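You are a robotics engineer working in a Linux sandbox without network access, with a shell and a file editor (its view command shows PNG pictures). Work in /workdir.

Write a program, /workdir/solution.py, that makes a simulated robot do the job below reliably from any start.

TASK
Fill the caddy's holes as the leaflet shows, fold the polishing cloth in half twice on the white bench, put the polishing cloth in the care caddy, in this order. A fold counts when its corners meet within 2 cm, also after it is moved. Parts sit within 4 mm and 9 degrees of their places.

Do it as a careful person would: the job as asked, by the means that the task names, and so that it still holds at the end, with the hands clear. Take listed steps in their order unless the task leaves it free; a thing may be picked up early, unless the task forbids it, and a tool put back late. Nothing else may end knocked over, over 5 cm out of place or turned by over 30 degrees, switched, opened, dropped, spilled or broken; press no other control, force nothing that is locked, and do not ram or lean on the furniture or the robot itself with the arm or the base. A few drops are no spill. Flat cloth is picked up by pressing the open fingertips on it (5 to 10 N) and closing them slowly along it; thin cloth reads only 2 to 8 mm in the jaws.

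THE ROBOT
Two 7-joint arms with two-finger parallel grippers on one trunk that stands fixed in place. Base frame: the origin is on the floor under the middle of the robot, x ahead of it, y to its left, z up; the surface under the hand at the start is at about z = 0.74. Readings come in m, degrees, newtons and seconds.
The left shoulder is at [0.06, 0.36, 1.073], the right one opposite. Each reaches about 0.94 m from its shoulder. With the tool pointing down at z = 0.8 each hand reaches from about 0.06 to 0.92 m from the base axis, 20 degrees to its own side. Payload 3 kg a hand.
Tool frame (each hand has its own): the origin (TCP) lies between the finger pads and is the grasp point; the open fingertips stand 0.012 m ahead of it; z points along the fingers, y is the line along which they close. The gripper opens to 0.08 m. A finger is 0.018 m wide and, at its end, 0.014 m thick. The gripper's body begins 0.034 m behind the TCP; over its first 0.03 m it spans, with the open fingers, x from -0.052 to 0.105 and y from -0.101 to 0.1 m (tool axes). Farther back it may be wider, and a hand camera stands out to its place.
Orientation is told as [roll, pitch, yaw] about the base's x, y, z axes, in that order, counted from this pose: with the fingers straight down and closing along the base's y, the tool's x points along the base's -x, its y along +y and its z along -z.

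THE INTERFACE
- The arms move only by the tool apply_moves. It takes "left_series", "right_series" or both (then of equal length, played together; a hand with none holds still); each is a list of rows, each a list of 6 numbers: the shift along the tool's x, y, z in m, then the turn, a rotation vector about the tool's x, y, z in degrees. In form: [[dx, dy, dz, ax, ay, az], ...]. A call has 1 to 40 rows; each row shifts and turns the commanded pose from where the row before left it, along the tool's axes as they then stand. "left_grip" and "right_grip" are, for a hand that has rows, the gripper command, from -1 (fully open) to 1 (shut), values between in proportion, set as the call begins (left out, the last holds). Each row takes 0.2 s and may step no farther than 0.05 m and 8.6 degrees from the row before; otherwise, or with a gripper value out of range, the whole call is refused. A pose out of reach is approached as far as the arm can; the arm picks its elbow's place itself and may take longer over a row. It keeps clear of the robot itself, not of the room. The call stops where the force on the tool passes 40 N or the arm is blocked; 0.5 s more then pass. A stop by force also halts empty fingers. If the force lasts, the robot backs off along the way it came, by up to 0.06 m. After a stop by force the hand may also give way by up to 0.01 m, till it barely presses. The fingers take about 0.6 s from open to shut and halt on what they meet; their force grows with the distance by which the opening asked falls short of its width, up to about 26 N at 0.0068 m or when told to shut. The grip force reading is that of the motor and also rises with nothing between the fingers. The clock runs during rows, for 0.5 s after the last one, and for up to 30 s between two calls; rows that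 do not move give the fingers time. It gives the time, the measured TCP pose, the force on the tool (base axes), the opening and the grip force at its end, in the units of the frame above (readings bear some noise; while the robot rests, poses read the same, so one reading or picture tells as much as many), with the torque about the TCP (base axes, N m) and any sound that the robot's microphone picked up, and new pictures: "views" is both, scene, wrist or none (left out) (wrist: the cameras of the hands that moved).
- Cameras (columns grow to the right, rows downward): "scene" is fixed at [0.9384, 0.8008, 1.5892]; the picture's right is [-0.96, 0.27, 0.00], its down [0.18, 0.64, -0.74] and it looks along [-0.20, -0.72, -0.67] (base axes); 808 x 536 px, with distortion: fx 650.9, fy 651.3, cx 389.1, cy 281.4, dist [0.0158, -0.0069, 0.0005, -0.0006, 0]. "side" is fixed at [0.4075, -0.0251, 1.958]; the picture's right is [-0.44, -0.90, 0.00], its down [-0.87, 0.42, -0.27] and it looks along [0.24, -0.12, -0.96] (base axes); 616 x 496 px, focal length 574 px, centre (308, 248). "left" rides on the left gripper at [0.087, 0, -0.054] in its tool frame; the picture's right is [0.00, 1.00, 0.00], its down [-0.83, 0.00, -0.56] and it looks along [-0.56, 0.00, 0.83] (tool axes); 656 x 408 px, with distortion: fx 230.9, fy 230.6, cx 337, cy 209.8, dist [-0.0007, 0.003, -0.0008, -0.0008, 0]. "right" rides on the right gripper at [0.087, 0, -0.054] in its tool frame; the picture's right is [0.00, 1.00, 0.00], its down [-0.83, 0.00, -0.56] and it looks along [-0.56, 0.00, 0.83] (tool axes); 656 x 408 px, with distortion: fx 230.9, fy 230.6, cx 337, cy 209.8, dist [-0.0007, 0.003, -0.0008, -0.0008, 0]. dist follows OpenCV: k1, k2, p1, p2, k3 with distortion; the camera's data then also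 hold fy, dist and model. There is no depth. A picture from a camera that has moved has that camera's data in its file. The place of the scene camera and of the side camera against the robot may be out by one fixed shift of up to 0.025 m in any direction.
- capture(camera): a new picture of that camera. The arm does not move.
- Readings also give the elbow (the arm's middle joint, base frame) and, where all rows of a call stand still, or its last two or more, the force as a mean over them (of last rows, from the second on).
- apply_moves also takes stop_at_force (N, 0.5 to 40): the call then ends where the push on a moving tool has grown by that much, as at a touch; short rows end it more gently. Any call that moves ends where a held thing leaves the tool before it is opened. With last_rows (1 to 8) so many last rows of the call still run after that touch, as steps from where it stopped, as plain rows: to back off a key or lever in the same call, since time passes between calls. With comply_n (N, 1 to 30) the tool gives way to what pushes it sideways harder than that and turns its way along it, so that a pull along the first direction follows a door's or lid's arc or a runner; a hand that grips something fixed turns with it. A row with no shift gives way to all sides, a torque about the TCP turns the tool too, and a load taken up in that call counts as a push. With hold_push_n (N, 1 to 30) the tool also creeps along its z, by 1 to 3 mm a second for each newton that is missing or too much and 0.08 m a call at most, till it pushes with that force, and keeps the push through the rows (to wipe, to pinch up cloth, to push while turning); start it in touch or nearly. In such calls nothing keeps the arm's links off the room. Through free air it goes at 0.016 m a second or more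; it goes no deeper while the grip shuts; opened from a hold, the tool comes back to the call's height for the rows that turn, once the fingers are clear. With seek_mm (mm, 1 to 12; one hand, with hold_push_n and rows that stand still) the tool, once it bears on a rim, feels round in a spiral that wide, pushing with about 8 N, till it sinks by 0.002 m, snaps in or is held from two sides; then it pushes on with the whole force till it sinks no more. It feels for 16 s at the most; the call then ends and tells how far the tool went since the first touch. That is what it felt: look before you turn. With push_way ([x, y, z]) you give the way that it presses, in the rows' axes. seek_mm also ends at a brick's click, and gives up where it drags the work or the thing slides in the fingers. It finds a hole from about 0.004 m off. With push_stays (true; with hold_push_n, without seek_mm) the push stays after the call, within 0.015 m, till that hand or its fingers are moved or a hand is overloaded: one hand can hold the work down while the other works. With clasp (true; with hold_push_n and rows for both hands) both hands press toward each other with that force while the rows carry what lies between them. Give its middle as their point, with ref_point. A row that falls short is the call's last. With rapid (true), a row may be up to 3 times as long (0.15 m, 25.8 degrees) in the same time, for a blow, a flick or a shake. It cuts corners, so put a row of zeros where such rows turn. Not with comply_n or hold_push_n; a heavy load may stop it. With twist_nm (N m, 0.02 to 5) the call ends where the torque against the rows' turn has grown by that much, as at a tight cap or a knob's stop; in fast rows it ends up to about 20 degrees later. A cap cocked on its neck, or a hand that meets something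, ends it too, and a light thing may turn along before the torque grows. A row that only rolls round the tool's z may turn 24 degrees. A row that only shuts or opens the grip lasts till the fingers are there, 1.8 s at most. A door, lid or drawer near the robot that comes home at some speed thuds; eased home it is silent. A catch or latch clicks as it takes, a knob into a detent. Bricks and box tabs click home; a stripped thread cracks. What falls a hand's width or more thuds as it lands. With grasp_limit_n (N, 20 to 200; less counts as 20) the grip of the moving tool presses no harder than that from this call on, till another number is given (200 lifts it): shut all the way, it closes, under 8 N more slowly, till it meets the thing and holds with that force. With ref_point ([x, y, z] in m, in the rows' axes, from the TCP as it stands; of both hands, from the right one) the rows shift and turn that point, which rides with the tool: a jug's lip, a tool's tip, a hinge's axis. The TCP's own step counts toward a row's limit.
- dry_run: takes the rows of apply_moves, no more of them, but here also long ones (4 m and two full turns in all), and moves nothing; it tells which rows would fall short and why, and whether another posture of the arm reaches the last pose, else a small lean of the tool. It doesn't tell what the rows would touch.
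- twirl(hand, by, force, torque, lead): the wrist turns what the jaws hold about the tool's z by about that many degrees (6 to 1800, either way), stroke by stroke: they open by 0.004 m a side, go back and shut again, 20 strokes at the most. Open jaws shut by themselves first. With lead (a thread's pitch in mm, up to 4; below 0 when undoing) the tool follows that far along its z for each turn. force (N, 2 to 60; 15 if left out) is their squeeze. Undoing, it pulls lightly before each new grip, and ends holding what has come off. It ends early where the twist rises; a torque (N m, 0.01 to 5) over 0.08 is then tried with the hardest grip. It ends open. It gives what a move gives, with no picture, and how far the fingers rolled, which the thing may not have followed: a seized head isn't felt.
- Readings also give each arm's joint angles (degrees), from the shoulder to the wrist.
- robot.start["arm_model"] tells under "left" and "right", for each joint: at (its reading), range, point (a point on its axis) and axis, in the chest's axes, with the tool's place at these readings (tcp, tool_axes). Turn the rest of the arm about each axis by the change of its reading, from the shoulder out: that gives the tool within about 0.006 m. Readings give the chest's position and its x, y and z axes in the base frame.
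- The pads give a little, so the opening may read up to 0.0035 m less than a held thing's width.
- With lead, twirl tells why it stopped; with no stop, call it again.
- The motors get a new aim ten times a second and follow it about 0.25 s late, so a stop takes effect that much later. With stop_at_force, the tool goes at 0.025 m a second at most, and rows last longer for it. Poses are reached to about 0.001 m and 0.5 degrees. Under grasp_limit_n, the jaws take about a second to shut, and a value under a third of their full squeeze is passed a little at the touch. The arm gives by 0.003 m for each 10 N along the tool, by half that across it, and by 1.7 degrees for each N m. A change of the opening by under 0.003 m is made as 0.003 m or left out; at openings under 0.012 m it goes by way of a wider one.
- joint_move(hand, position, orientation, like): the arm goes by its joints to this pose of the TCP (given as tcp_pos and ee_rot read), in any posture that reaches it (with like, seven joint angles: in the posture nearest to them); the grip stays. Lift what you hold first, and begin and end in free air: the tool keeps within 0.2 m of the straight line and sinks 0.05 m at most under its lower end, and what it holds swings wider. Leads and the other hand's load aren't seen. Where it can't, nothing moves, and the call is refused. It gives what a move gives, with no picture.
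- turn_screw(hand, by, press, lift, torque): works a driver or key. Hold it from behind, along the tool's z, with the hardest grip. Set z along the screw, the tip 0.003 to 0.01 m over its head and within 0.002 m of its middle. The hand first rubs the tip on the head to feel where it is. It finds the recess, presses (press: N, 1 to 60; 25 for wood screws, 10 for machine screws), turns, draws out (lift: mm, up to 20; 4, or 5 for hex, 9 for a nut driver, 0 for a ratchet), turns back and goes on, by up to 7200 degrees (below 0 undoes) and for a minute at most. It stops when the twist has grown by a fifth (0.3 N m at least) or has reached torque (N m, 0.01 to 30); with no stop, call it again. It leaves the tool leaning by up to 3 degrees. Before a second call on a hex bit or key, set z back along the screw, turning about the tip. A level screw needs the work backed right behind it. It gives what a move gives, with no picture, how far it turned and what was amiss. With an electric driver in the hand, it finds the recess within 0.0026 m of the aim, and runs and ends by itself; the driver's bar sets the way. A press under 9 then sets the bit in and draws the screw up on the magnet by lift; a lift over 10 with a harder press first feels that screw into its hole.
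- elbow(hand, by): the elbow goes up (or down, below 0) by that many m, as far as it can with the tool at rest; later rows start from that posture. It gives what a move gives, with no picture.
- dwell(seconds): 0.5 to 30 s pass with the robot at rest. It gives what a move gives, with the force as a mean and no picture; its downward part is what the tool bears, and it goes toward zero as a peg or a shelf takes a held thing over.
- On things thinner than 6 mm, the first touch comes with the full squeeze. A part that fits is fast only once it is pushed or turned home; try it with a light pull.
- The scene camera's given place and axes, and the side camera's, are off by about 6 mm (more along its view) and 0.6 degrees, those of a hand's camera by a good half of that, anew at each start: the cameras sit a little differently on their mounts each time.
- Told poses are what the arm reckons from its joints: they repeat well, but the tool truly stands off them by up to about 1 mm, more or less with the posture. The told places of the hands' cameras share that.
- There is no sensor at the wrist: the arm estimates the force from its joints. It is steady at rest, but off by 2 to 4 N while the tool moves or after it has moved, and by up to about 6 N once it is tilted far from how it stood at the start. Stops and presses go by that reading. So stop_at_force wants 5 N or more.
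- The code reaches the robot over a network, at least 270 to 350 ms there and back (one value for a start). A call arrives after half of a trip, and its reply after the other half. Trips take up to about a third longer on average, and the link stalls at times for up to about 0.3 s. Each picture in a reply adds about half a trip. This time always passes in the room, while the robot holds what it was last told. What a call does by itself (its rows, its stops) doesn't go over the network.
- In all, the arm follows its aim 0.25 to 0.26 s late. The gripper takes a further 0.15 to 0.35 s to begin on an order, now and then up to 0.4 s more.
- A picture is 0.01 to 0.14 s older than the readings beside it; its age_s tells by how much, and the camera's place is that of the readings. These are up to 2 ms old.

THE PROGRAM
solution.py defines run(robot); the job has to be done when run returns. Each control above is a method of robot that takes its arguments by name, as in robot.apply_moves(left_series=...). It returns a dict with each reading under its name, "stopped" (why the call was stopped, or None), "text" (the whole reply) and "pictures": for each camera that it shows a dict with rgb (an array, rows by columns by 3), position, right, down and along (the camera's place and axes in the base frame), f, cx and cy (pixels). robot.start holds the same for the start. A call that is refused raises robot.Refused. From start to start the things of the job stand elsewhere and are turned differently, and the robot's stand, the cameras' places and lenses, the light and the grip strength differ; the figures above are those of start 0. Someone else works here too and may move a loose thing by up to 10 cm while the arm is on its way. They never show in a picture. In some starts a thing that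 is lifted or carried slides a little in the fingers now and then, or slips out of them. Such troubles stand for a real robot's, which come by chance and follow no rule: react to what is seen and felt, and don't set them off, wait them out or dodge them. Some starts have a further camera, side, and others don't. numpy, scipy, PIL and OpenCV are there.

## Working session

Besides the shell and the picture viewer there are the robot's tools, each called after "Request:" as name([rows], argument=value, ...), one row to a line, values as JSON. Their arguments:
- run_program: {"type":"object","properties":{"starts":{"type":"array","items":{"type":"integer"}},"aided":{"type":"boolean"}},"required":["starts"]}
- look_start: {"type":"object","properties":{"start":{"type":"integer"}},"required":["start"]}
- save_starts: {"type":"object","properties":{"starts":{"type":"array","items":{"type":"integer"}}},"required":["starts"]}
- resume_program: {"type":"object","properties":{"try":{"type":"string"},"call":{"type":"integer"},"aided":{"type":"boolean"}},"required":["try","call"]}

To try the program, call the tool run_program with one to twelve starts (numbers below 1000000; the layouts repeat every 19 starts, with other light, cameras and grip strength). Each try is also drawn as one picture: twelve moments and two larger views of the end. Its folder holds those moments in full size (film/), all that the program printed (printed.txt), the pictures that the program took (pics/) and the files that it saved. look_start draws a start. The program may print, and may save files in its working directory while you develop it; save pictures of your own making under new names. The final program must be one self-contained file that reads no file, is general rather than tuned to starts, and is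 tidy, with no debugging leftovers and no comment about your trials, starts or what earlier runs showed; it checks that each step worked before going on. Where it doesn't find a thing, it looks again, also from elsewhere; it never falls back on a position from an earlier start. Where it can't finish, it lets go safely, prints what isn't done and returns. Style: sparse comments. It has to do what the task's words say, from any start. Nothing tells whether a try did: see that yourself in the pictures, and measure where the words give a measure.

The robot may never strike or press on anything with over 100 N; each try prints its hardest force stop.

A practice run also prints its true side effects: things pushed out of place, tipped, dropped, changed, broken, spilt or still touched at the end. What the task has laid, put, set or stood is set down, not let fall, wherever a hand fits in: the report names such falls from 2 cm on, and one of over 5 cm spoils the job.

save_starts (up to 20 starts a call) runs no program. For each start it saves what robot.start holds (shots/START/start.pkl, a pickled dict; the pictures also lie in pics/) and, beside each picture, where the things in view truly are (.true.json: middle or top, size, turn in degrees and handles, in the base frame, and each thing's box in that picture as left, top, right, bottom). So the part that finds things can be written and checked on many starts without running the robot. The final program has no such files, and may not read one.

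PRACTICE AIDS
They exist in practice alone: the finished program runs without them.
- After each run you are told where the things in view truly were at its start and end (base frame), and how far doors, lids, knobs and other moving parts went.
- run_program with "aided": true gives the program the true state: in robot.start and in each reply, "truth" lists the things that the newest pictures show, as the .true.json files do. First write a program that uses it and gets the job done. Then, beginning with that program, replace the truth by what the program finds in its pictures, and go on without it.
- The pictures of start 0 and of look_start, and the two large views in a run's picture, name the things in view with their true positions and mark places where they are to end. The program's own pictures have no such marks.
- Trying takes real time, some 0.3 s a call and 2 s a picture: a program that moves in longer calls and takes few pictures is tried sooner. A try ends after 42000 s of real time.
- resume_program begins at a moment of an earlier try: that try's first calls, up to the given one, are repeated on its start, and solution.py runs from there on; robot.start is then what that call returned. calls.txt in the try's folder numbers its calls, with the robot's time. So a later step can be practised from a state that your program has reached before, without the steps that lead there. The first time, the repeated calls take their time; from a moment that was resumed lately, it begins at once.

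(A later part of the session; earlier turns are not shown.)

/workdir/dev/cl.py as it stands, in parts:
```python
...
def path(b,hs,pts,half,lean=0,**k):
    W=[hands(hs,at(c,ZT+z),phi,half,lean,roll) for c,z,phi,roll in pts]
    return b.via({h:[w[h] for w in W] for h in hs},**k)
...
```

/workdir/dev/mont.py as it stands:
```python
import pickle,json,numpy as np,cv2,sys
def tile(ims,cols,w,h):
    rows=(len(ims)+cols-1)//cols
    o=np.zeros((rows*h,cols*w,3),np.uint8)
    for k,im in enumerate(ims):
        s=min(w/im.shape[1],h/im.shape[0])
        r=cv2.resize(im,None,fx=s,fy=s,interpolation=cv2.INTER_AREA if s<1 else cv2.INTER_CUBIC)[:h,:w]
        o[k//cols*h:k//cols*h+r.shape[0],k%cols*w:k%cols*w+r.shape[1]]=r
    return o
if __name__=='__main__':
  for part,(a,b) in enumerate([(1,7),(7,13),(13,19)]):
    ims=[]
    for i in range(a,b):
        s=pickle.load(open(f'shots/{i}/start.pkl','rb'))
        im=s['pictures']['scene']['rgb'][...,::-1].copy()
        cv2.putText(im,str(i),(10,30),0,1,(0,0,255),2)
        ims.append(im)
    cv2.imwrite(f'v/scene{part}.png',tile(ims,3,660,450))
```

Request:
run_program(starts=[1,13,20,32,39,51,58,70,77,89,96,108], aided=true)

```text
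start 1: the program ran to its end; ended at 48 s after 20 calls; force stops 0; side effects: none; picture: runs/009_start1/film.png
truly, at the start (base frame, m): care caddy middle [0.578, -0.296, 0.758], turned -93.0 degrees; polish bottle middle [0.764, -0.227, 0.798], turned 81.0 degrees; oil bottle middle [0.773, -0.066, 0.791], turned -161.0 degrees; yellow wax crayon middle [0.415, -0.097, 0.776], turned 7.0 degrees; touch-up marker middle [0.584, -0.1, 0.794], turned -78.0 degrees; red wax crayon middle [0.666, -0.023, 0.776], turned 59.0 degrees; stencil brush middle [0.666, -0.082, 0.797], turned -78.0 degrees; polishing cloth middle [0.609, 0.206, 0.74], its own corners [[0.468, 0.377, 0.741], [0.439, 0.076, 0.741], [0.741, 0.042, 0.741], [0.769, 0.342, 0.741]], 100% lying open; white bench top [0.71, -0.015, 0.74], turned -90.0 degrees; care caddy top [0.548, -0.294, 0.746], turned -93.0 degrees; marker holder middle [0.604, -0.096, 0.75], turned -78.0 degrees; care kit leaflet middle [0.934, -0.02, 0.873], turned -94.0 degrees
truly, at the end (base frame, m): care caddy middle [0.578, -0.296, 0.758], turned -93.0 degrees; polish bottle middle [0.764, -0.227, 0.798], turned 81.0 degrees; oil bottle middle [0.773, -0.066, 0.791], turned -161.0 degrees; yellow wax crayon middle [0.415, -0.097, 0.776], turned 7.0 degrees; touch-up marker middle [0.584, -0.1, 0.794], turned -78.0 degrees; red wax crayon middle [0.666, -0.023, 0.776], turned 59.0 degrees; stencil brush middle [0.666, -0.082, 0.797], turned -78.0 degrees; polishing cloth middle [0.534, 0.245, 0.742], its own corners [[0.432, 0.375, 0.743], [0.512, 0.088, 0.743], [0.502, 0.085, 0.741], [0.435, 0.378, 0.741]], 52% lying open; white bench top [0.71, -0.015, 0.74], turned -90.0 degrees; care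 caddy top [0.548, -0.294, 0.746], turned -93.0 degrees; marker holder middle [0.604, -0.096, 0.75], turned -78.0 degrees; care kit leaflet middle [0.934, -0.02, 0.873], turned -94.0 degrees

start 13: the program ran to its end; ended at 46 s after 20 calls; force stops 0; side effects: none; picture: runs/009_start13/film.png
truly, at the start (base frame, m): care caddy middle [0.63, -0.242, 0.758], turned -93.0 degrees; polish bottle middle [0.787, -0.046, 0.798], turned -41.0 degrees; oil bottle middle [0.858, -0.123, 0.791], turned -174.0 degrees; yellow wax crayon middle [0.681, 0.02, 0.776], turned -178.0 degrees; touch-up marker middle [0.619, -0.036, 0.794], turned -99.0 degrees; red wax crayon middle [0.511, -0.042, 0.776], turned 3.0 degrees; stencil brush middle [0.702, -0.049, 0.797], turned -99.0 degrees; polishing cloth middle [0.669, 0.25, 0.74], its own corners [[0.543, 0.432, 0.741], [0.489, 0.135, 0.741], [0.787, 0.075, 0.741], [0.84, 0.372, 0.741]], 100% lying open; white bench top [0.81, 0.035, 0.74], turned -90.0 degrees; care caddy top [0.601, -0.24, 0.746], turned -93.0 degrees; marker holder middle [0.64, -0.039, 0.75], turned -99.0 degrees
truly, at the end (base frame, m): care caddy middle [0.63, -0.242, 0.758], turned -93.0 degrees; polish bottle middle [0.787, -0.046, 0.798], turned -41.0 degrees; oil bottle middle [0.858, -0.123, 0.791], turned -174.0 degrees; yellow wax crayon middle [0.681, 0.02, 0.776], turned -178.0 degrees; touch-up marker middle [0.619, -0.036, 0.794], turned -99.0 degrees; red wax crayon middle [0.511, -0.042, 0.776], turned 3.0 degrees; stencil brush middle [0.702, -0.049, 0.797], turned -99.0 degrees; polishing cloth middle [0.595, 0.267, 0.743], its own corners [[0.55, 0.422, 0.743], [0.575, 0.126, 0.747], [0.559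, 0.112, 0.741], [0.541, 0.411, 0.741]], 40% lying open; white bench top [0.81, 0.035, 0.74], turned -90.0 degrees; care caddy top [0.601, -0.24, 0.746], turned -93.0 degrees; marker holder middle [0.64, -0.039, 0.75], turned -99.0 degrees; care kit leaflet middle [1.02, -0.031, 0.873], turned -83.0 degrees

start 20: the program ran to its end; ended at 57 s after 20 calls; force stops 0; side effects: care cloth is still touched; picture: runs/009_start20/film.png
truly, at the start (base frame, m): care caddy middle [0.578, -0.296, 0.758], turned -93.0 degrees; polish bottle middle [0.764, -0.227, 0.798], turned 81.0 degrees; oil bottle middle [0.773, -0.066, 0.791], turned -161.0 degrees; yellow wax crayon middle [0.415, -0.097, 0.776], turned 7.0 degrees; touch-up marker middle [0.584, -0.1, 0.794], turned -78.0 degrees; red wax crayon middle [0.666, -0.023, 0.776], turned 59.0 degrees; stencil brush middle [0.666, -0.082, 0.797], turned -78.0 degrees; polishing cloth middle [0.609, 0.206, 0.74], its own corners [[0.468, 0.377, 0.741], [0.439, 0.076, 0.741], [0.741, 0.042, 0.741], [0.769, 0.342, 0.741]], 100% lying open; white bench top [0.71, -0.015, 0.74], turned -90.0 degrees; care caddy top [0.548, -0.294, 0.746], turned -93.0 degrees; marker holder middle [0.604, -0.096, 0.75], turned -78.0 degrees
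truly, at the end (base frame, m): care caddy middle [0.578, -0.296, 0.758], turned -93.0 degrees; polish bottle middle [0.764, -0.227, 0.798], turned 81.0 degrees; oil bottle middle [0.773, -0.066, 0.791], turned -161.0 degrees; yellow wax crayon middle [0.415, -0.097, 0.776], turned 7.0 degrees; touch-up marker middle [0.584, -0.1, 0.794], turned -78.0 degrees; red wax crayon middle [0.666, -0.023, 0.776], turned 59.0 degrees; stencil brush middle [0.666, -0.082, 0.797], turned -78.0 degrees; polishing cloth middle [0.515, 0.239, 0.742], its own corners [[0.414, 0.373, 0.742], [0.489, 0.09, 0.752], [0.489, 0.078, 0.741], [0.413, 0.369, 0.741]], 52% lying open; white bench top [0.71, -0.015, 0.74], turned -90.0 degrees; care caddy top [0.548, -0.294, 0.746], turned -93.0 degrees; marker holder middle [0.604, -0.096, 0.75], turned -78.0 degrees; care kit leaflet middle [0.934, -0.02, 0.873], turned -94.0 degrees

start 32: the program ran to its end; ended at 51 s after 20 calls; force stops 0; side effects: none; picture: runs/009_start32/film.png
truly, at the start (base frame, m): care caddy middle [0.63, -0.242, 0.758], turned -93.0 degrees; polish bottle middle [0.787, -0.046, 0.798], turned -41.0 degrees; oil bottle middle [0.858, -0.123, 0.791], turned -174.0 degrees; yellow wax crayon middle [0.681, 0.02, 0.776], turned -178.0 degrees; touch-up marker middle [0.619, -0.036, 0.794], turned -99.0 degrees; red wax crayon middle [0.511, -0.043, 0.776], turned 3.0 degrees; stencil brush middle [0.702, -0.049, 0.797], turned -99.0 degrees; polishing cloth middle [0.669, 0.25, 0.74], its own corners [[0.543, 0.432, 0.741], [0.489, 0.135, 0.741], [0.787, 0.075, 0.741], [0.84, 0.372, 0.741]], 100% lying open; white bench top [0.81, 0.035, 0.74], turned -90.0 degrees; care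 caddy top [0.601, -0.24, 0.746], turned -93.0 degrees; marker holder middle [0.64, -0.04, 0.75], turned -99.0 degrees
truly, at the end (base frame, m): care caddy middle [0.63, -0.242, 0.758], turned -93.0 degrees; polish bottle middle [0.787, -0.046, 0.798], turned -41.0 degrees; oil bottle middle [0.858, -0.123, 0.791], turned -174.0 degrees; yellow wax crayon middle [0.681, 0.02, 0.776], turned -178.0 degrees; touch-up marker middle [0.619, -0.036, 0.794], turned -99.0 degrees; red wax crayon middle [0.511, -0.043, 0.776], turned 3.0 degrees; stencil brush middle [0.702, -0.049, 0.797], turned -99.0 degrees; polishing cloth middle [0.605, 0.273, 0.744], its own corners [[0.538, 0.42, 0.743], [0.587, 0.129, 0.751], [0.584, 0.114, 0.741], [0.536, 0.41, 0.741]], 42% lying open; white bench top [0.81, 0.035, 0.74], turned -90.0 degrees; care caddy top [0.601, -0.24, 0.746], turned -93.0 degrees; marker holder middle [0.64, -0.04, 0.75], turned -99.0 degrees; care kit leaflet middle [1.02, -0.032, 0.873], turned -83.0 degrees

start 39: the program ran to its end; ended at 44 s after 19 calls; force stops 0; side effects: none; picture: runs/009_start39/film.png
truly, at the start (base frame, m): care caddy middle [0.578, -0.296, 0.758], turned -93.0 degrees; polish bottle middle [0.764, -0.227, 0.798], turned 81.0 degrees; oil bottle middle [0.773, -0.066, 0.791], turned -161.0 degrees; yellow wax crayon middle [0.415, -0.097, 0.776], turned 7.0 degrees; touch-up marker middle [0.584, -0.1, 0.794], turned -78.0 degrees; red wax crayon middle [0.666, -0.023, 0.776], turned 59.0 degrees; stencil brush middle [0.666, -0.082, 0.797], turned -78.0 degrees; polishing cloth middle [0.609, 0.206, 0.74], its own corners [[0.468, 0.377, 0.741], [0.439, 0.076, 0.741], [0.741, 0.042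, 0.741], [0.769, 0.342, 0.741]], 100% lying open; white bench top [0.71, -0.015, 0.74], turned -90.0 degrees; care caddy top [0.548, -0.294, 0.746], turned -93.0 degrees; marker holder middle [0.604, -0.096, 0.75], turned -78.0 degrees; care kit leaflet middle [0.934, -0.02, 0.873], turned -94.0 degrees
truly, at the end (base frame, m): care caddy middle [0.578, -0.296, 0.758], turned -93.0 degrees; polish bottle middle [0.764, -0.227, 0.798], turned 81.0 degrees; oil bottle middle [0.773, -0.066, 0.791], turned -161.0 degrees; yellow wax crayon middle [0.415, -0.097, 0.776], turned 7.0 degrees; touch-up marker middle [0.584, -0.1, 0.794], turned -78.0 degrees; red wax crayon middle [0.666, -0.023, 0.776], turned 59.0 degrees; stencil brush middle [0.666, -0.082, 0.797], turned -78.0 degrees; polishing cloth middle [0.543, 0.249, 0.741], its own corners [[0.431, 0.381, 0.741], [0.509, 0.088, 0.742], [0.513, 0.086, 0.741], [0.441, 0.379, 0.741]], 53% lying open; white bench top [0.71, -0.015, 0.74], turned -90.0 degrees; care caddy top [0.548, -0.294, 0.746], turned -93.0 degrees; marker holder middle [0.604, -0.096, 0.75], turned -78.0 degrees; leg foot middle [0.75, 0.62, 0.773], turned -90.0 degrees; leg foot middle [0.84, 0.62, 0.773], turned -90.0 degrees; care kit leaflet middle [0.934, -0.02, 0.873], turned -94.0 degrees; foot holder middle [0.795, 0.665, 0.751], turned -90.0 degrees

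start 51: the program ran to its end; ended at 43 s after 19 calls; force stops 0; side effects: none; picture: runs/009_start51/film.png
truly, at the start (base frame, m): care caddy middle [0.63, -0.242, 0.758], turned -93.0 degrees; polish bottle middle [0.787, -0.046, 0.798], turned -41.0 degrees; oil bottle middle [0.858, -0.123, 0.791], turned -174.0 degrees; yellow wax crayon middle [0.681, 0.02, 0.776], turned -178.0 degrees; touch-up marker middle [0.619, -0.036, 0.794], turned -99.0 degrees; red wax crayon middle [0.511, -0.043, 0.776], turned 3.0 degrees; stencil brush middle [0.702, -0.049, 0.797], turned -99.0 degrees; polishing cloth middle [0.669, 0.25, 0.74], its own corners [[0.543, 0.432, 0.741], [0.489, 0.135, 0.741], [0.787, 0.075, 0.741], [0.84, 0.372, 0.741]], 100% lying open; white bench top [0.81, 0.035, 0.74], turned -90.0 degrees; care caddy top [0.601, -0.24, 0.746], turned -93.0 degrees; marker holder middle [0.64, -0.04, 0.75], turned -99.0 degrees
truly, at the end (base frame, m): care caddy middle [0.63, -0.242, 0.758], turned -93.0 degrees; polish bottle middle [0.787, -0.046, 0.798], turned -41.0 degrees; oil bottle middle [0.858, -0.123, 0.791], turned -174.0 degrees; yellow wax crayon middle [0.681, 0.02, 0.776], turned -178.0 degrees; touch-up marker middle [0.619, -0.036, 0.794], turned -99.0 degrees; red wax crayon middle [0.511, -0.043, 0.776], turned 3.0 degrees; stencil brush middle [0.702, -0.049, 0.797], turned -99.0 degrees; polishing cloth middle [0.626, 0.283, 0.741], its own corners [[0.515, 0.417, 0.741], [0.587, 0.123, 0.742], [0.596, 0.122, 0.741], [0.527, 0.415, 0.741]], 53% lying open; white bench top [0.81, 0.035, 0.74], turned -90.0 degrees; care caddy top [0.601, -0.24, 0.746], turned -93.0 degrees; marker holder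 middle [0.64, -0.04, 0.75], turned -99.0 degrees; leg foot middle [0.85, 0.67, 0.773], turned -90.0 degrees; leg foot middle [0.94, 0.67, 0.773], turned -90.0 degrees

start 58: the program ran to its end; ended at 57 s after 25 calls; force stops 0; side effects: none; picture: runs/009_start58/film.png
truly, at the start (base frame, m): care caddy middle [0.578, -0.296, 0.758], turned -93.0 degrees; polish bottle middle [0.764, -0.227, 0.798], turned 81.0 degrees; oil bottle middle [0.773, -0.066, 0.791], turned -161.0 degrees; yellow wax crayon middle [0.415, -0.097, 0.776], turned 7.0 degrees; touch-up marker middle [0.584, -0.1, 0.794], turned -78.0 degrees; red wax crayon middle [0.666, -0.023, 0.776], turned 59.0 degrees; stencil brush middle [0.666, -0.082, 0.797], turned -78.0 degrees; polishing cloth middle [0.609, 0.206, 0.74], its own corners [[0.468, 0.377, 0.741], [0.439, 0.076, 0.741], [0.741, 0.042, 0.741], [0.769, 0.342, 0.741]], 100% lying open; white bench top [0.71, -0.015, 0.74], turned -90.0 degrees; care caddy top [0.548, -0.294, 0.746], turned -93.0 degrees; marker holder middle [0.604, -0.096, 0.75], turned -78.0 degrees
truly, at the end (base frame, m): care caddy middle [0.578, -0.296, 0.758], turned -93.0 degrees; polish bottle middle [0.764, -0.227, 0.798], turned 81.0 degrees; oil bottle middle [0.773, -0.066, 0.791], turned -161.0 degrees; yellow wax crayon middle [0.415, -0.097, 0.776], turned 7.0 degrees; touch-up marker middle [0.584, -0.1, 0.794], turned -78.0 degrees; red wax crayon middle [0.666, -0.023, 0.776], turned 59.0 degrees; stencil brush middle [0.666, -0.082, 0.797], turned -78.0 degrees; polishing cloth middle [0.479, 0.253, 0.758], its own corners [[0.425, 0.142, 0.741], [0.421, 0.188, 0.741], [0.507, 0.177, 0.741], [0.429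, 0.324, 0.742]], 24% lying open; white bench top [0.71, -0.015, 0.74], turned -90.0 degrees; care caddy top [0.548, -0.294, 0.746], turned -93.0 degrees; leg foot middle [0.75, 0.62, 0.773], turned -90.0 degrees; marker holder middle [0.604, -0.096, 0.75], turned -78.0 degrees; foot holder middle [0.795, 0.665, 0.751], turned -90.0 degrees; leg foot middle [0.84, 0.62, 0.773], turned -90.0 degrees

start 70: the program ran to its end; ended at 42 s after 20 calls; force stops 0; side effects: none; picture: runs/009_start70/film.png
truly, at the start (base frame, m): care caddy middle [0.63, -0.242, 0.758], turned -93.0 degrees; polish bottle middle [0.787, -0.046, 0.798], turned -41.0 degrees; oil bottle middle [0.858, -0.123, 0.791], turned -174.0 degrees; yellow wax crayon middle [0.681, 0.02, 0.776], turned -178.0 degrees; touch-up marker middle [0.619, -0.036, 0.794], turned -99.0 degrees; red wax crayon middle [0.511, -0.042, 0.776], turned 3.0 degrees; stencil brush middle [0.702, -0.049, 0.797], turned -99.0 degrees; polishing cloth middle [0.669, 0.25, 0.74], its own corners [[0.543, 0.432, 0.741], [0.489, 0.135, 0.741], [0.787, 0.075, 0.741], [0.84, 0.372, 0.741]], 100% lying open; white bench top [0.81, 0.035, 0.74], turned -90.0 degrees; care caddy top [0.601, -0.24, 0.746], turned -93.0 degrees; marker holder middle [0.64, -0.039, 0.75], turned -99.0 degrees
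truly, at the end (base frame, m): care caddy middle [0.63, -0.242, 0.758], turned -93.0 degrees; polish bottle middle [0.787, -0.046, 0.798], turned -41.0 degrees; oil bottle middle [0.858, -0.123, 0.791], turned -174.0 degrees; yellow wax crayon middle [0.681, 0.02, 0.776], turned -178.0 degrees; touch-up marker middle [0.619, -0.036, 0.794], turned -99.0 degrees; red wax crayon middle [0.511, -0.042, 0.776], turned 3.0 degrees; stencil brush middle [0.702, -0.049, 0.797], turned -99.0 degrees; polishing cloth middle [0.585, 0.274, 0.745], its own corners [[0.508, 0.416, 0.741], [0.581, 0.122, 0.741], [0.589, 0.121, 0.741], [0.518, 0.415, 0.741]], 29% lying open; white bench top [0.81, 0.035, 0.74], turned -90.0 degrees; care caddy top [0.601, -0.24, 0.746], turned -93.0 degrees; marker holder middle [0.64, -0.039, 0.75], turned -99.0 degrees; leg foot middle [0.85, 0.67, 0.773], turned -90.0 degrees

start 77: the program ran to its end; ended at 65 s after 26 calls; force stops 0; side effects: none; picture: runs/009_start77/film.png
truly, at the start (base frame, m): care caddy middle [0.578, -0.296, 0.758], turned -93.0 degrees; polish bottle middle [0.764, -0.227, 0.798], turned 81.0 degrees; oil bottle middle [0.773, -0.066, 0.791], turned -161.0 degrees; yellow wax crayon middle [0.415, -0.097, 0.776], turned 7.0 degrees; touch-up marker middle [0.584, -0.1, 0.794], turned -78.0 degrees; red wax crayon middle [0.666, -0.023, 0.776], turned 59.0 degrees; stencil brush middle [0.666, -0.082, 0.797], turned -78.0 degrees; polishing cloth middle [0.609, 0.206, 0.74], its own corners [[0.468, 0.377, 0.741], [0.439, 0.076, 0.741], [0.741, 0.042, 0.741], [0.769, 0.342, 0.741]], 100% lying open; white bench top [0.71, -0.015, 0.74], turned -90.0 degrees; care caddy top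 [0.548, -0.294, 0.746], turned -93.0 degrees; marker holder middle [0.604, -0.096, 0.75], turned -78.0 degrees; care kit leaflet middle [0.934, -0.02, 0.873], turned -94.0 degrees
truly, at the end (base frame, m): care caddy middle [0.578, -0.296, 0.758], turned -93.0 degrees; polish bottle middle [0.764, -0.227, 0.798], turned 81.0 degrees; oil bottle middle [0.773, -0.066, 0.791], turned -161.0 degrees; yellow wax crayon middle [0.415, -0.097, 0.776], turned 7.0 degrees; touch-up marker middle [0.584, -0.1, 0.794], turned -78.0 degrees; red wax crayon middle [0.666, -0.023, 0.776], turned 59.0 degrees; stencil brush middle [0.666, -0.082, 0.797], turned -78.0 degrees; polishing cloth middle [0.519, 0.241, 0.751], its own corners [[0.571, 0.155, 0.741], [0.556, 0.152, 0.742], [0.564, 0.158, 0.742], [0.604, 0.187, 0.741]], 25% lying open; white bench top [0.71, -0.015, 0.74], turned -90.0 degrees; care caddy top [0.548, -0.294, 0.746], turned -93.0 degrees; leg foot middle [0.75, 0.62, 0.773], turned -90.0 degrees; leg foot middle [0.75, 0.71, 0.773], turned -90.0 degrees; marker holder middle [0.604, -0.096, 0.75], turned -78.0 degrees; leg tube middle [0.7, 0.792, 0.784], turned -90.0 degrees; foot holder middle [0.795, 0.665, 0.751], turned -90.0 degrees; leg foot middle [0.84, 0.62, 0.773], turned -90.0 degrees

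start 89: the program ran to its end; ended at 57 s after 26 calls; force stops 0; side effects: none; picture: runs/009_start89/film.png
truly, at the start (base frame, m): care caddy middle [0.63, -0.242, 0.758], turned -93.0 degrees; polish bottle middle [0.787, -0.046, 0.798], turned -41.0 degrees; oil bottle middle [0.858, -0.123, 0.791], turned -174.0 degrees; yellow wax crayon middle [0.681, 0.02, 0.776], turned -178.0 degrees; touch-up marker middle [0.619, -0.036, 0.794], turned -99.0 degrees; red wax crayon middle [0.511, -0.043, 0.776], turned 3.0 degrees; stencil brush middle [0.702, -0.049, 0.797], turned -99.0 degrees; polishing cloth middle [0.669, 0.25, 0.74], its own corners [[0.543, 0.432, 0.741], [0.489, 0.135, 0.741], [0.787, 0.075, 0.741], [0.84, 0.372, 0.741]], 100% lying open; white bench top [0.81, 0.035, 0.74], turned -90.0 degrees; care caddy top [0.601, -0.24, 0.746], turned -93.0 degrees; marker holder middle [0.64, -0.04, 0.75], turned -99.0 degrees
truly, at the end (base frame, m): care caddy middle [0.63, -0.242, 0.758], turned -93.0 degrees; polish bottle middle [0.787, -0.046, 0.798], turned -41.0 degrees; oil bottle middle [0.858, -0.123, 0.791], turned -174.0 degrees; yellow wax crayon middle [0.681, 0.02, 0.776], turned -178.0 degrees; touch-up marker middle [0.619, -0.036, 0.794], turned -99.0 degrees; red wax crayon middle [0.511, -0.043, 0.776], turned 3.0 degrees; stencil brush middle [0.702, -0.049, 0.797], turned -99.0 degrees; polishing cloth middle [0.604, 0.221, 0.754], its own corners [[0.551, 0.163, 0.741], [0.572, 0.21, 0.761], [0.585, 0.219, 0.77], [0.594, 0.141, 0.742]], 26% lying open; white bench top [0.81, 0.035, 0.74], turned -90.0 degrees; care caddy top [0.601, -0.24, 0.746], turned -93.0 degrees; marker holder middle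 [0.64, -0.04, 0.75], turned -99.0 degrees; leg foot middle [0.85, 0.67, 0.773], turned -90.0 degrees

start 96: the program ran to its end; ended at 63 s after 25 calls; force stops 0; side effects: none; picture: runs/009_start96/film.png
truly, at the start (base frame, m): care caddy middle [0.578, -0.295, 0.758], turned -93.0 degrees; polish bottle middle [0.764, -0.227, 0.798], turned 81.0 degrees; oil bottle middle [0.773, -0.065, 0.791], turned -161.0 degrees; yellow wax crayon middle [0.415, -0.097, 0.776], turned 7.0 degrees; touch-up marker middle [0.584, -0.1, 0.794], turned -78.0 degrees; red wax crayon middle [0.666, -0.023, 0.776], turned 59.0 degrees; stencil brush middle [0.666, -0.082, 0.797], turned -78.0 degrees; polishing cloth middle [0.609, 0.206, 0.74], its own corners [[0.468, 0.377, 0.741], [0.439, 0.077, 0.741], [0.741, 0.042, 0.741], [0.769, 0.342, 0.741]], 100% lying open; white bench top [0.71, -0.015, 0.74], turned -90.0 degrees; care caddy top [0.548, -0.294, 0.746], turned -93.0 degrees; marker holder middle [0.604, -0.096, 0.75], turned -78.0 degrees; care kit leaflet middle [0.934, -0.019, 0.873], turned -94.0 degrees
truly, at the end (base frame, m): care caddy middle [0.578, -0.295, 0.758], turned -93.0 degrees; polish bottle middle [0.764, -0.227, 0.798], turned 81.0 degrees; oil bottle middle [0.773, -0.065, 0.791], turned -161.0 degrees; yellow wax crayon middle [0.415, -0.097, 0.776], turned 7.0 degrees; touch-up marker middle [0.584, -0.1, 0.794], turned -78.0 degrees; red wax crayon middle [0.666, -0.023, 0.776], turned 59.0 degrees; stencil brush middle [0.666, -0.082, 0.797], turned -78.0 degrees; polishing cloth middle [0.51, 0.226, 0.745], its own corners [[0.548, 0.145, 0.741], [0.551, 0.159, 0.747], [0.55, 0.164, 0.746],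 [0.56, 0.159, 0.74]], 26% lying open; white bench top [0.71, -0.015, 0.74], turned -90.0 degrees; care caddy top [0.548, -0.294, 0.746], turned -93.0 degrees; marker holder middle [0.604, -0.096, 0.75], turned -78.0 degrees; leg foot middle [0.75, 0.62, 0.773], turned -90.0 degrees; care kit leaflet middle [0.934, -0.019, 0.873], turned -94.0 degrees

start 108: the program ran to its end; ended at 44 s after 19 calls; force stops 0; side effects: none; picture: runs/009_start108/film.png
truly, at the start (base frame, m): care caddy middle [0.63, -0.242, 0.758], turned -93.0 degrees; polish bottle middle [0.787, -0.046, 0.798], turned -41.0 degrees; oil bottle middle [0.858, -0.123, 0.791], turned -174.0 degrees; yellow wax crayon middle [0.681, 0.02, 0.776], turned -178.0 degrees; touch-up marker middle [0.619, -0.036, 0.794], turned -99.0 degrees; red wax crayon middle [0.511, -0.043, 0.776], turned 3.0 degrees; stencil brush middle [0.702, -0.049, 0.797], turned -99.0 degrees; polishing cloth middle [0.669, 0.25, 0.74], its own corners [[0.543, 0.432, 0.741], [0.489, 0.135, 0.741], [0.787, 0.075, 0.741], [0.84, 0.372, 0.741]], 100% lying open; white bench top [0.81, 0.035, 0.74], turned -90.0 degrees; care caddy top [0.601, -0.24, 0.746], turned -93.0 degrees; marker holder middle [0.64, -0.04, 0.75], turned -99.0 degrees
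truly, at the end (base frame, m): care caddy middle [0.63, -0.242, 0.758], turned -93.0 degrees; polish bottle middle [0.787, -0.046, 0.798], turned -41.0 degrees; oil bottle middle [0.858, -0.123, 0.791], turned -174.0 degrees; yellow wax crayon middle [0.681, 0.02, 0.776], turned -178.0 degrees; touch-up marker middle [0.619, -0.036, 0.794], turned -99.0 degrees; red wax crayon middle [0.511, -0.043, 0.776], turned 3.0 degrees; stencil brush middle [0.702, -0.049, 0.797], turned -99.0 degrees; polishing cloth middle [0.587, 0.269, 0.745], its own corners [[0.51, 0.411, 0.742], [0.579, 0.116, 0.742], [0.586, 0.115, 0.741], [0.517, 0.409, 0.741]], 29% lying open; white bench top [0.81, 0.035, 0.74], turned -90.0 degrees; care caddy top [0.601, -0.24, 0.746], turned -93.0 degrees; marker holder middle [0.64, -0.04, 0.75], turned -99.0 degrees; care kit leaflet middle [1.02, -0.032, 0.873], turned -83.0 degrees
```

```bash
cd /workdir; for s in 1 13 20 32 39 51 58 70 77 89 96 108; do echo "== $s $(head -1 runs/009_start$s/log.txt)"; grep -E "^## fold|^# held|^# bottom" runs/009_start$s/log.txt | sed -e 's/^# held \(\[[^]]*\]\).*/held \1/' | cut -c1-200; grep -E "blocked|force|left the|short" runs/009_start$s/log.txt | cut -c1-200; done; tail -8 runs/009_start39/log.txt | cut -c1-200
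```

```text
== 1 {'f1': 'Z', 'f2': 'Z', 'n': 2, 'W': 0.04, 'on': 0, 'F': 7}
held [2.0, 2.0]
# bottom at [3, 14]
## fold1 [[0, 0, 2], [3, -298, 2], [-7, -298, 0], [4, 2, 0]] {'centre': [0.534, 0.245, 0.742], 'top_z': 0.759, 'lies_open': 0.52}
held [0.0, 0.0]
 l [0.6414, 0.1435, 0.8427] [-0.2, -8.0, -165.5] F [-1.4, 0.0, -0.7] w 0.0398 38.9 stopped in row 3 (left hand): the arm was blocked (arm near the other arm); the commanded pose is now the measured on
 r [0.5084, 0.1062, 0.8423] [-0.2, -7.6, 14.1] F [1.5, 1.1, 1.2] w 0.0398 38.9 stopped in row 3 (left hand): the arm was blocked (arm near the other arm); the commanded pose is now the measured one 9
== 13 {'f1': 'Z', 'f2': 'Z', 'n': 2, 'W': 0.04, 'on': 0, 'F': 7}
held [2.1, 2.1]
# bottom at [-3, 18]
## fold1 [[0, 0, 2], [-52, -292, 6], [-72, -302, 0], [-12, -8, 0]] {'centre': [0.595, 0.267, 0.743], 'top_z': 0.761, 'lies_open': 0.4}
held [0.0, 0.0]
== 20 {'f1': 'Z', 'f2': 'Z', 'n': 2, 'W': 0.05, 'on': -0.01, 'F': 10}
held [2.2, 5.4]
# bottom at [-14, -11]
## fold1 [[0, 0, 2], [1, -294, 3], [-7, -307, 0], [-4, -3, 0]] {'centre': [0.515, 0.241, 0.742], 'top_z': 0.758, 'lies_open': 0.52}
held [1.6, 1.3]
 l [0.6107, 0.1322, 0.7838] [0.2, -7.8, -165.0] F [-3.2, -0.6, -2.8] w 0.0499 45.3 stopped in row 3 (left hand): the arm was blocked (arm near the other arm); the commanded pose is now the measured on
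 r [0.5045, 0.1032, 0.7822] [-0.1, -8.2, 14.9] F [0.5, 0.8, -1.1] w 0.0499 45.3 stopped in row 3 (left hand): the arm was blocked (arm near the other arm); the commanded pose is now the measured one 4
== 32 {'f1': 'Z', 'f2': 'Z', 'n': 2, 'W': 0.05, 'on': -0.01, 'F': 10}
held [2.0, 5.2]
# bottom at [-6, 5]
## fold1 [[0, 0, 2], [-28, -294, 10], [-35, -307, 0], [-5, -9, 0]] {'centre': [0.605, 0.273, 0.744], 'top_z': 0.765, 'lies_open': 0.42}
held [0.0, 0.0]
== 39 {'f1': 'S', 'f2': 'S', 'n': 2, 'W': 0.04, 'F': 8, 'roll': 0}
held [1.8, 1.8]
## fold1 [[0, 0, 0], [0, -303, 1], [3, -306, 0], [9, -5, 0]] {'centre': [0.543, 0.249, 0.741], 'top_z': 0.755, 'lies_open': 0.53}
held [0.0, 0.0]
 l [0.6171, 0.2717, 0.8587] [0.0, -8.2, -165.6] F [-0.9, 1.6, -0.8] w 0.0396 36.2 stopped in row 3 (left hand): the arm was blocked (arm near the other arm); the commanded pose is now the measured one
 r [0.4756, 0.2335, 0.8578] [-0.3, -7.4, 14.4] F [0.4, 1.4, -1.5] w 0.0399 36.2 stopped in row 3 (left hand): the arm was blocked (arm near the other arm); the commanded pose is now the measured one 9
== 51 {'f1': 'S', 'f2': 'S', 'n': 2, 'W': 0.04, 'F': 8, 'roll': 0}
held [2.0, 2.0]
## fold1 [[0, 0, 0], [-7, -303, 1], [2, -306, 0], [11, -5, 0]] {'centre': [0.626, 0.283, 0.741], 'top_z': 0.756, 'lies_open': 0.53}
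held [0.0, 0.0]
== 58 {'f1': 'S', 'f2': 'S', 'n': 1, 'W': 0.05, 'F': 8, 'roll': 30}
held [2.0, 1.9]
## fold1 [[0, 0, 0], [-3, -304, 1], [4, -307, 0], [8, -5, 0]] {'centre': [0.519, 0.244, 0.741], 'top_z': 0.756, 'lies_open': 0.53}
held [1.8]
## fold2 [[0, 0, 0], [-4, 46, 0], [82, 35, 0], [4, 182, 1]] {'centre': [0.479, 0.253, 0.758], 'top_z': 0.804, 'lies_open': 0.24}
== 70 {'f1': 'S', 'f2': 'S', 'n': 1, 'W': 0.05, 'F': 8, 'roll': 30}
held [2.0, 2.0]
## fold1 [[0, 0, 0], [-6, -303, 0], [2, -306, 0], [9, -4, 0]] {'centre': [0.585, 0.274, 0.745], 'top_z': 0.758, 'lies_open': 0.29}
held [0.0]
== 77 {'f1': 'S', 'f2': 'Z', 'n': 1, 'W': 0.045, 'on': -0.005, 'F': 8, 'roll': 0}
held [2.1, 2.7]
## fold1 [[0, 0, 0], [-1, -303, 1], [2, -307, 0], [9, -5, 0]] {'centre': [0.542, 0.248, 0.741], 'top_z': 0.753, 'lies_open': 0.53}
held [3.9]
# bottom at [13, -19]
## fold2 [[0, 0, 0], [-15, -3, 1], [-7, 3, 1], [33, 32, 0]] {'centre': [0.519, 0.241, 0.751], 'top_z': 0.78, 'lies_open': 0.25}
== 89 {'f1': 'S', 'f2': 'Z', 'n': 1, 'W': 0.045, 'on': -0.005, 'F': 8, 'roll': 0}
held [2.0, 2.0]
## fold1 [[0, 0, 0], [-10, -303, 1], [-3, -307, 0], [10, -4, 0]] {'centre': [0.622, 0.281, 0.741], 'top_z': 0.755, 'lies_open': 0.53}
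held [3.4]
# bottom at [143, 93]
## fold2 [[0, 0, 0], [21, 47, 20], [34, 56, 29], [43, -22, 1]] {'centre': [0.604, 0.221, 0.754], 'top_z': 0.787, 'lies_open': 0.26}
== 96 {'f1': 'S', 'f2': 'Z', 'n': 2, 'W': 0.045, 'on': -0.005, 'F': 8, 'roll': 30}
held [1.8, 1.8]
## fold1 [[0, 0, 0], [0, -303, 1], [5, -308, 0], [9, -5, 0]] {'centre': [0.519, 0.242, 0.741], 'top_z': 0.755, 'lies_open': 0.53}
held [7.6, 3.7]
# bottom at [40, 29]
## fold2 [[0, 0, 0], [3, 14, 6], [2, 19, 5], [12, 14, -1]] {'centre': [0.51, 0.226, 0.745], 'top_z': 0.762, 'lies_open': 0.26}
hoist l [0.6062, 0.1301, 0.7582] [0.0, -8.3, -165.6] F [-1.6, -1.3, 0.6] w 0.0032 47.6 stopped in row 2 (left hand): the arm was blocked (arm near the other arm); the commanded pose is now the measure
hoist r [0.5021, 0.1017, 0.7591] [0.0, -8.2, 14.4] F [0.0, -2.2, 1.1] w 0.0037 47.6 stopped in row 2 (left hand): the arm was blocked (arm near the other arm); the commanded pose is now the measured o
== 108 {'f1': 'S', 'f2': 'Z', 'n': 2, 'W': 0.045, 'on': -0.005, 'F': 8, 'roll': 30}
held [2.0, 2.0]
## fold1 [[0, 0, 1], [-10, -303, 1], [-3, -306, 0], [6, -4, 0]] {'centre': [0.587, 0.269, 0.745], 'top_z': 0.759, 'lies_open': 0.29}
held [0.0, 0.0]
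 l [0.7309, 0.169, 0.8833] [0.0, -8.1, -166.6] F [-0.6, 1.5, -2.3] w 0.0449 34.8 stopped in row 2 (left hand): the arm was blocked (arm near the other arm); the commanded pose is now the measured one 
 r [0.574, 0.1296, 0.8829] [-0.2, -8.0, 13.4] F [3.1, 1.0, -0.5] w 0.0449 34.8 stopped in row 2 (left hand): the arm was blocked (arm near the other arm); the commanded pose is now the measured one 5
push r [0.4832, 0.2369, 0.8042] [0.0, -7.9, 14.4] F [-0.7, 0.6, 2.3] w 0.0399 39.1  4
part l [0.6084, 0.2673, 0.812] [0.0, -8.1, -165.7] F [1.2, 0.8, -0.1] w 0.0276 40.5  5
part r [0.4835, 0.2376, 0.8022] [0.0, -7.9, 14.4] F [-0.7, 0.4, 3.0] w 0.0279 40.5  5
part l [0.6085, 0.2673, 0.8111] [0.0, -8.1, -165.7] F [0.7, 0.9, 0.6] w 0.0156 42.0  5
part r [0.4838, 0.2373, 0.8009] [0.0, -7.9, 14.4] F [-0.3, 1.1, 3.0] w 0.0159 42.0  5
shut l [0.6064, 0.268, 0.7995] [0.1, -8.1, -165.6] F [-0.8, 0.4, 2.0] w 0.0 44.0  8
shut r [0.483, 0.2364, 0.7936] [-0.2, -7.7, 14.5] F [0.0, 0.5, 3.1] w 0.0 44.0  8
# held [0.0, 0.0] [[431, 381, 741], [509, 88, 742], [513, 86, 741], [441, 379, 741]]
```

View /workdir/runs/009_start96/film.png

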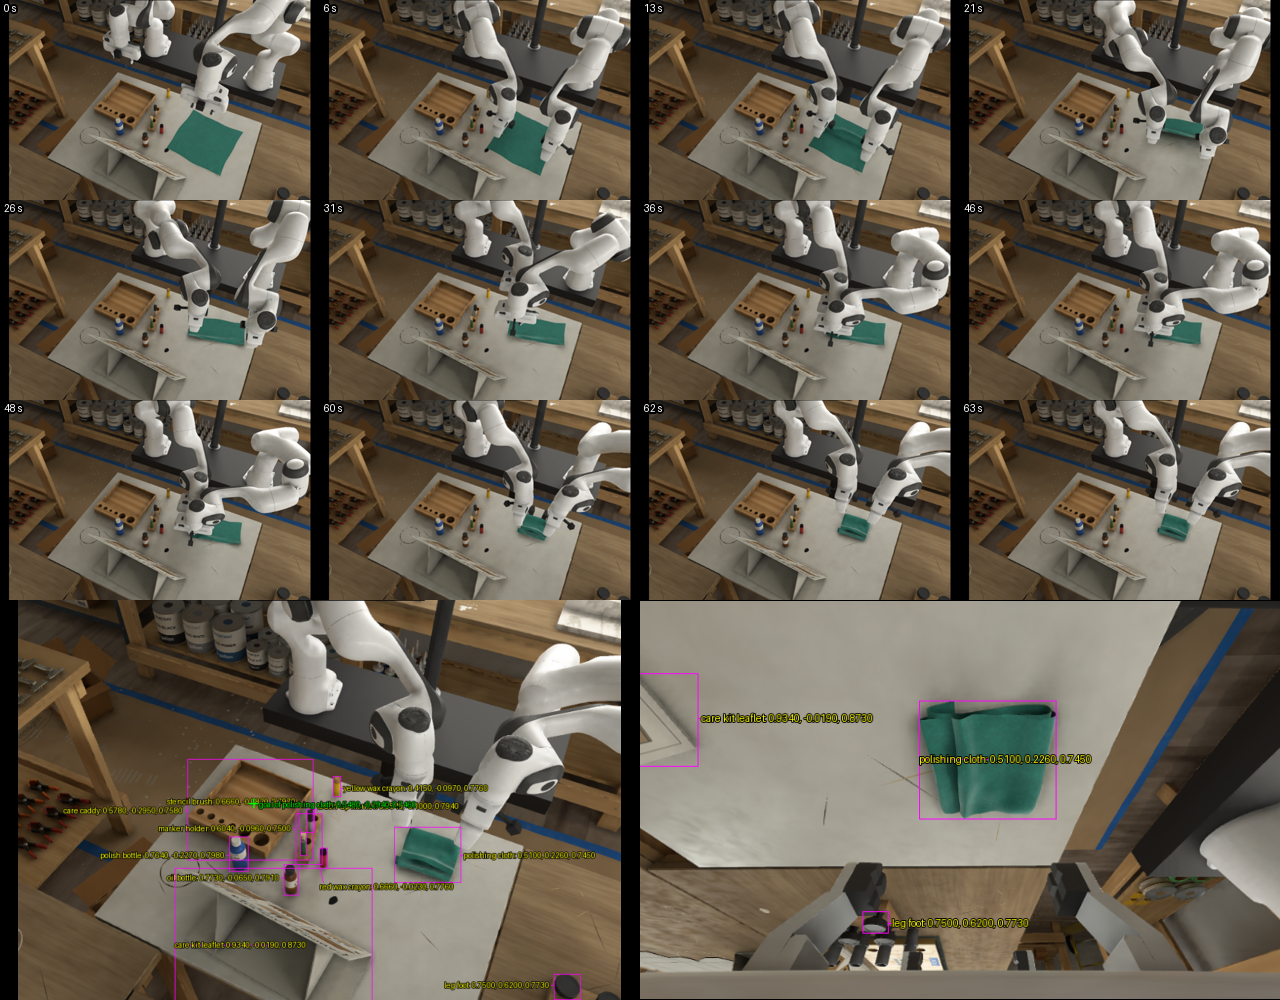

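```bash
cd /workdir && tail -14 runs/009_start51/log.txt | cut -c1-230; tail -8 runs/009_start70/log.txt | cut -c1-200; python3 - <<'EOF'
import glob,cv2,sys
sys.path.insert(0,'dev')
from mont import tile
ims=[]
for s in (51,70,58,108):
    fs=sorted(glob.glob(f'runs/009_start{s}/pics/*_right.png'))
    for f in fs[2:6]:
        im=cv2.imread(f); cv2.putText(im,f'{s} '+f[-13:-4],(5,25),0,0.9,(0,255,255),2); ims.append(im)
cv2.imwrite('v/a.png',tile(ims,4,400,249))
EOF
```

```text
 r [0.5455, 0.2667, 0.9003] [0.1, -8.0, 13.4] F [0.5, 0.7, -0.8] w 0.04 33.7  15
 l [0.7033, 0.3042, 0.8725] [0.3, -7.9, -166.7] F [0.8, -1.0, -0.5] w 0.0397 35.0  4
 r [0.555, 0.2685, 0.8667] [0.0, -7.8, 13.6] F [0.1, 1.2, -0.5] w 0.04 35.0  4
 l [0.7032, 0.3042, 0.8726] [0.3, -7.9, -166.7] F [0.8, -1.2, -0.6] w 0.0397 36.1  3
 r [0.5579, 0.2694, 0.8511] [0.1, -7.9, 13.6] F [0.3, 0.8, -0.1] w 0.04 36.1  3
push l [0.7021, 0.3037, 0.8616] [0.3, -7.9, -166.7] F [-0.2, -1.2, -0.5] w 0.0397 37.6  4
push r [0.5591, 0.2695, 0.8405] [0.0, -7.9, 13.6] F [-0.9, 0.7, -0.4] w 0.04 37.6  4
part l [0.7007, 0.304, 0.8575] [0.1, -8.3, -166.6] F [0.6, -0.5, -0.3] w 0.0278 39.1  3
part r [0.56, 0.2691, 0.838] [0.1, -7.9, 13.6] F [-0.8, 1.4, -0.6] w 0.0278 39.1  3
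part l [0.7008, 0.3039, 0.8555] [0.1, -8.3, -166.7] F [0.4, -0.9, -0.1] w 0.0157 40.5  4
part r [0.5604, 0.2698, 0.8334] [0.1, -7.9, 13.6] F [-0.4, 0.4, 0.4] w 0.0159 40.5  4
shut l [0.6999, 0.3051, 0.8441] [0.0, -8.3, -166.4] F [0.0, -1.1, 0.5] w 0.0 42.6  7
shut r [0.5612, 0.2712, 0.8223] [0.1, -7.9, 13.7] F [0.5, 1.4, -0.9] w 0.0 42.6  7
# held [0.0, 0.0] [[515, 417, 741], [587, 123, 742], [596, 122, 741], [527, 415, 741]]
 r [0.6261, 0.2085, 0.9046] [1.6, 0.5, 67.0] F [0.7, 0.1, 0.8] w 0.0499 32.5  6
 r [0.6246, 0.2104, 0.9012] [1.6, 0.5, 65.1] F [0.3, 0.7, 0.9] w 0.0499 33.6  3
 r [0.6227, 0.2133, 0.8936] [1.6, 0.5, 62.5] F [0.5, 1.3, 0.7] w 0.0499 34.8  5
push r [0.6223, 0.2132, 0.8867] [1.6, 0.5, 62.6] F [0.6, 1.0, 1.7] w 0.0499 36.2  4
part r [0.6223, 0.2134, 0.885] [1.6, 0.5, 62.1] F [0.5, 1.3, 1.9] w 0.0349 37.7  4
part r [0.6224, 0.2134, 0.8829] [1.6, 0.5, 62.1] F [0.3, 1.3, 2.3] w 0.02 39.2  4
shut r [0.6224, 0.2134, 0.8779] [1.6, 0.5, 62.1] F [0.0, 0.7, 2.2] w 0.0 41.3  6
# held [0.0] [[508, 416, 741], [581, 122, 741], [589, 121, 741], [518, 415, 741]]
```

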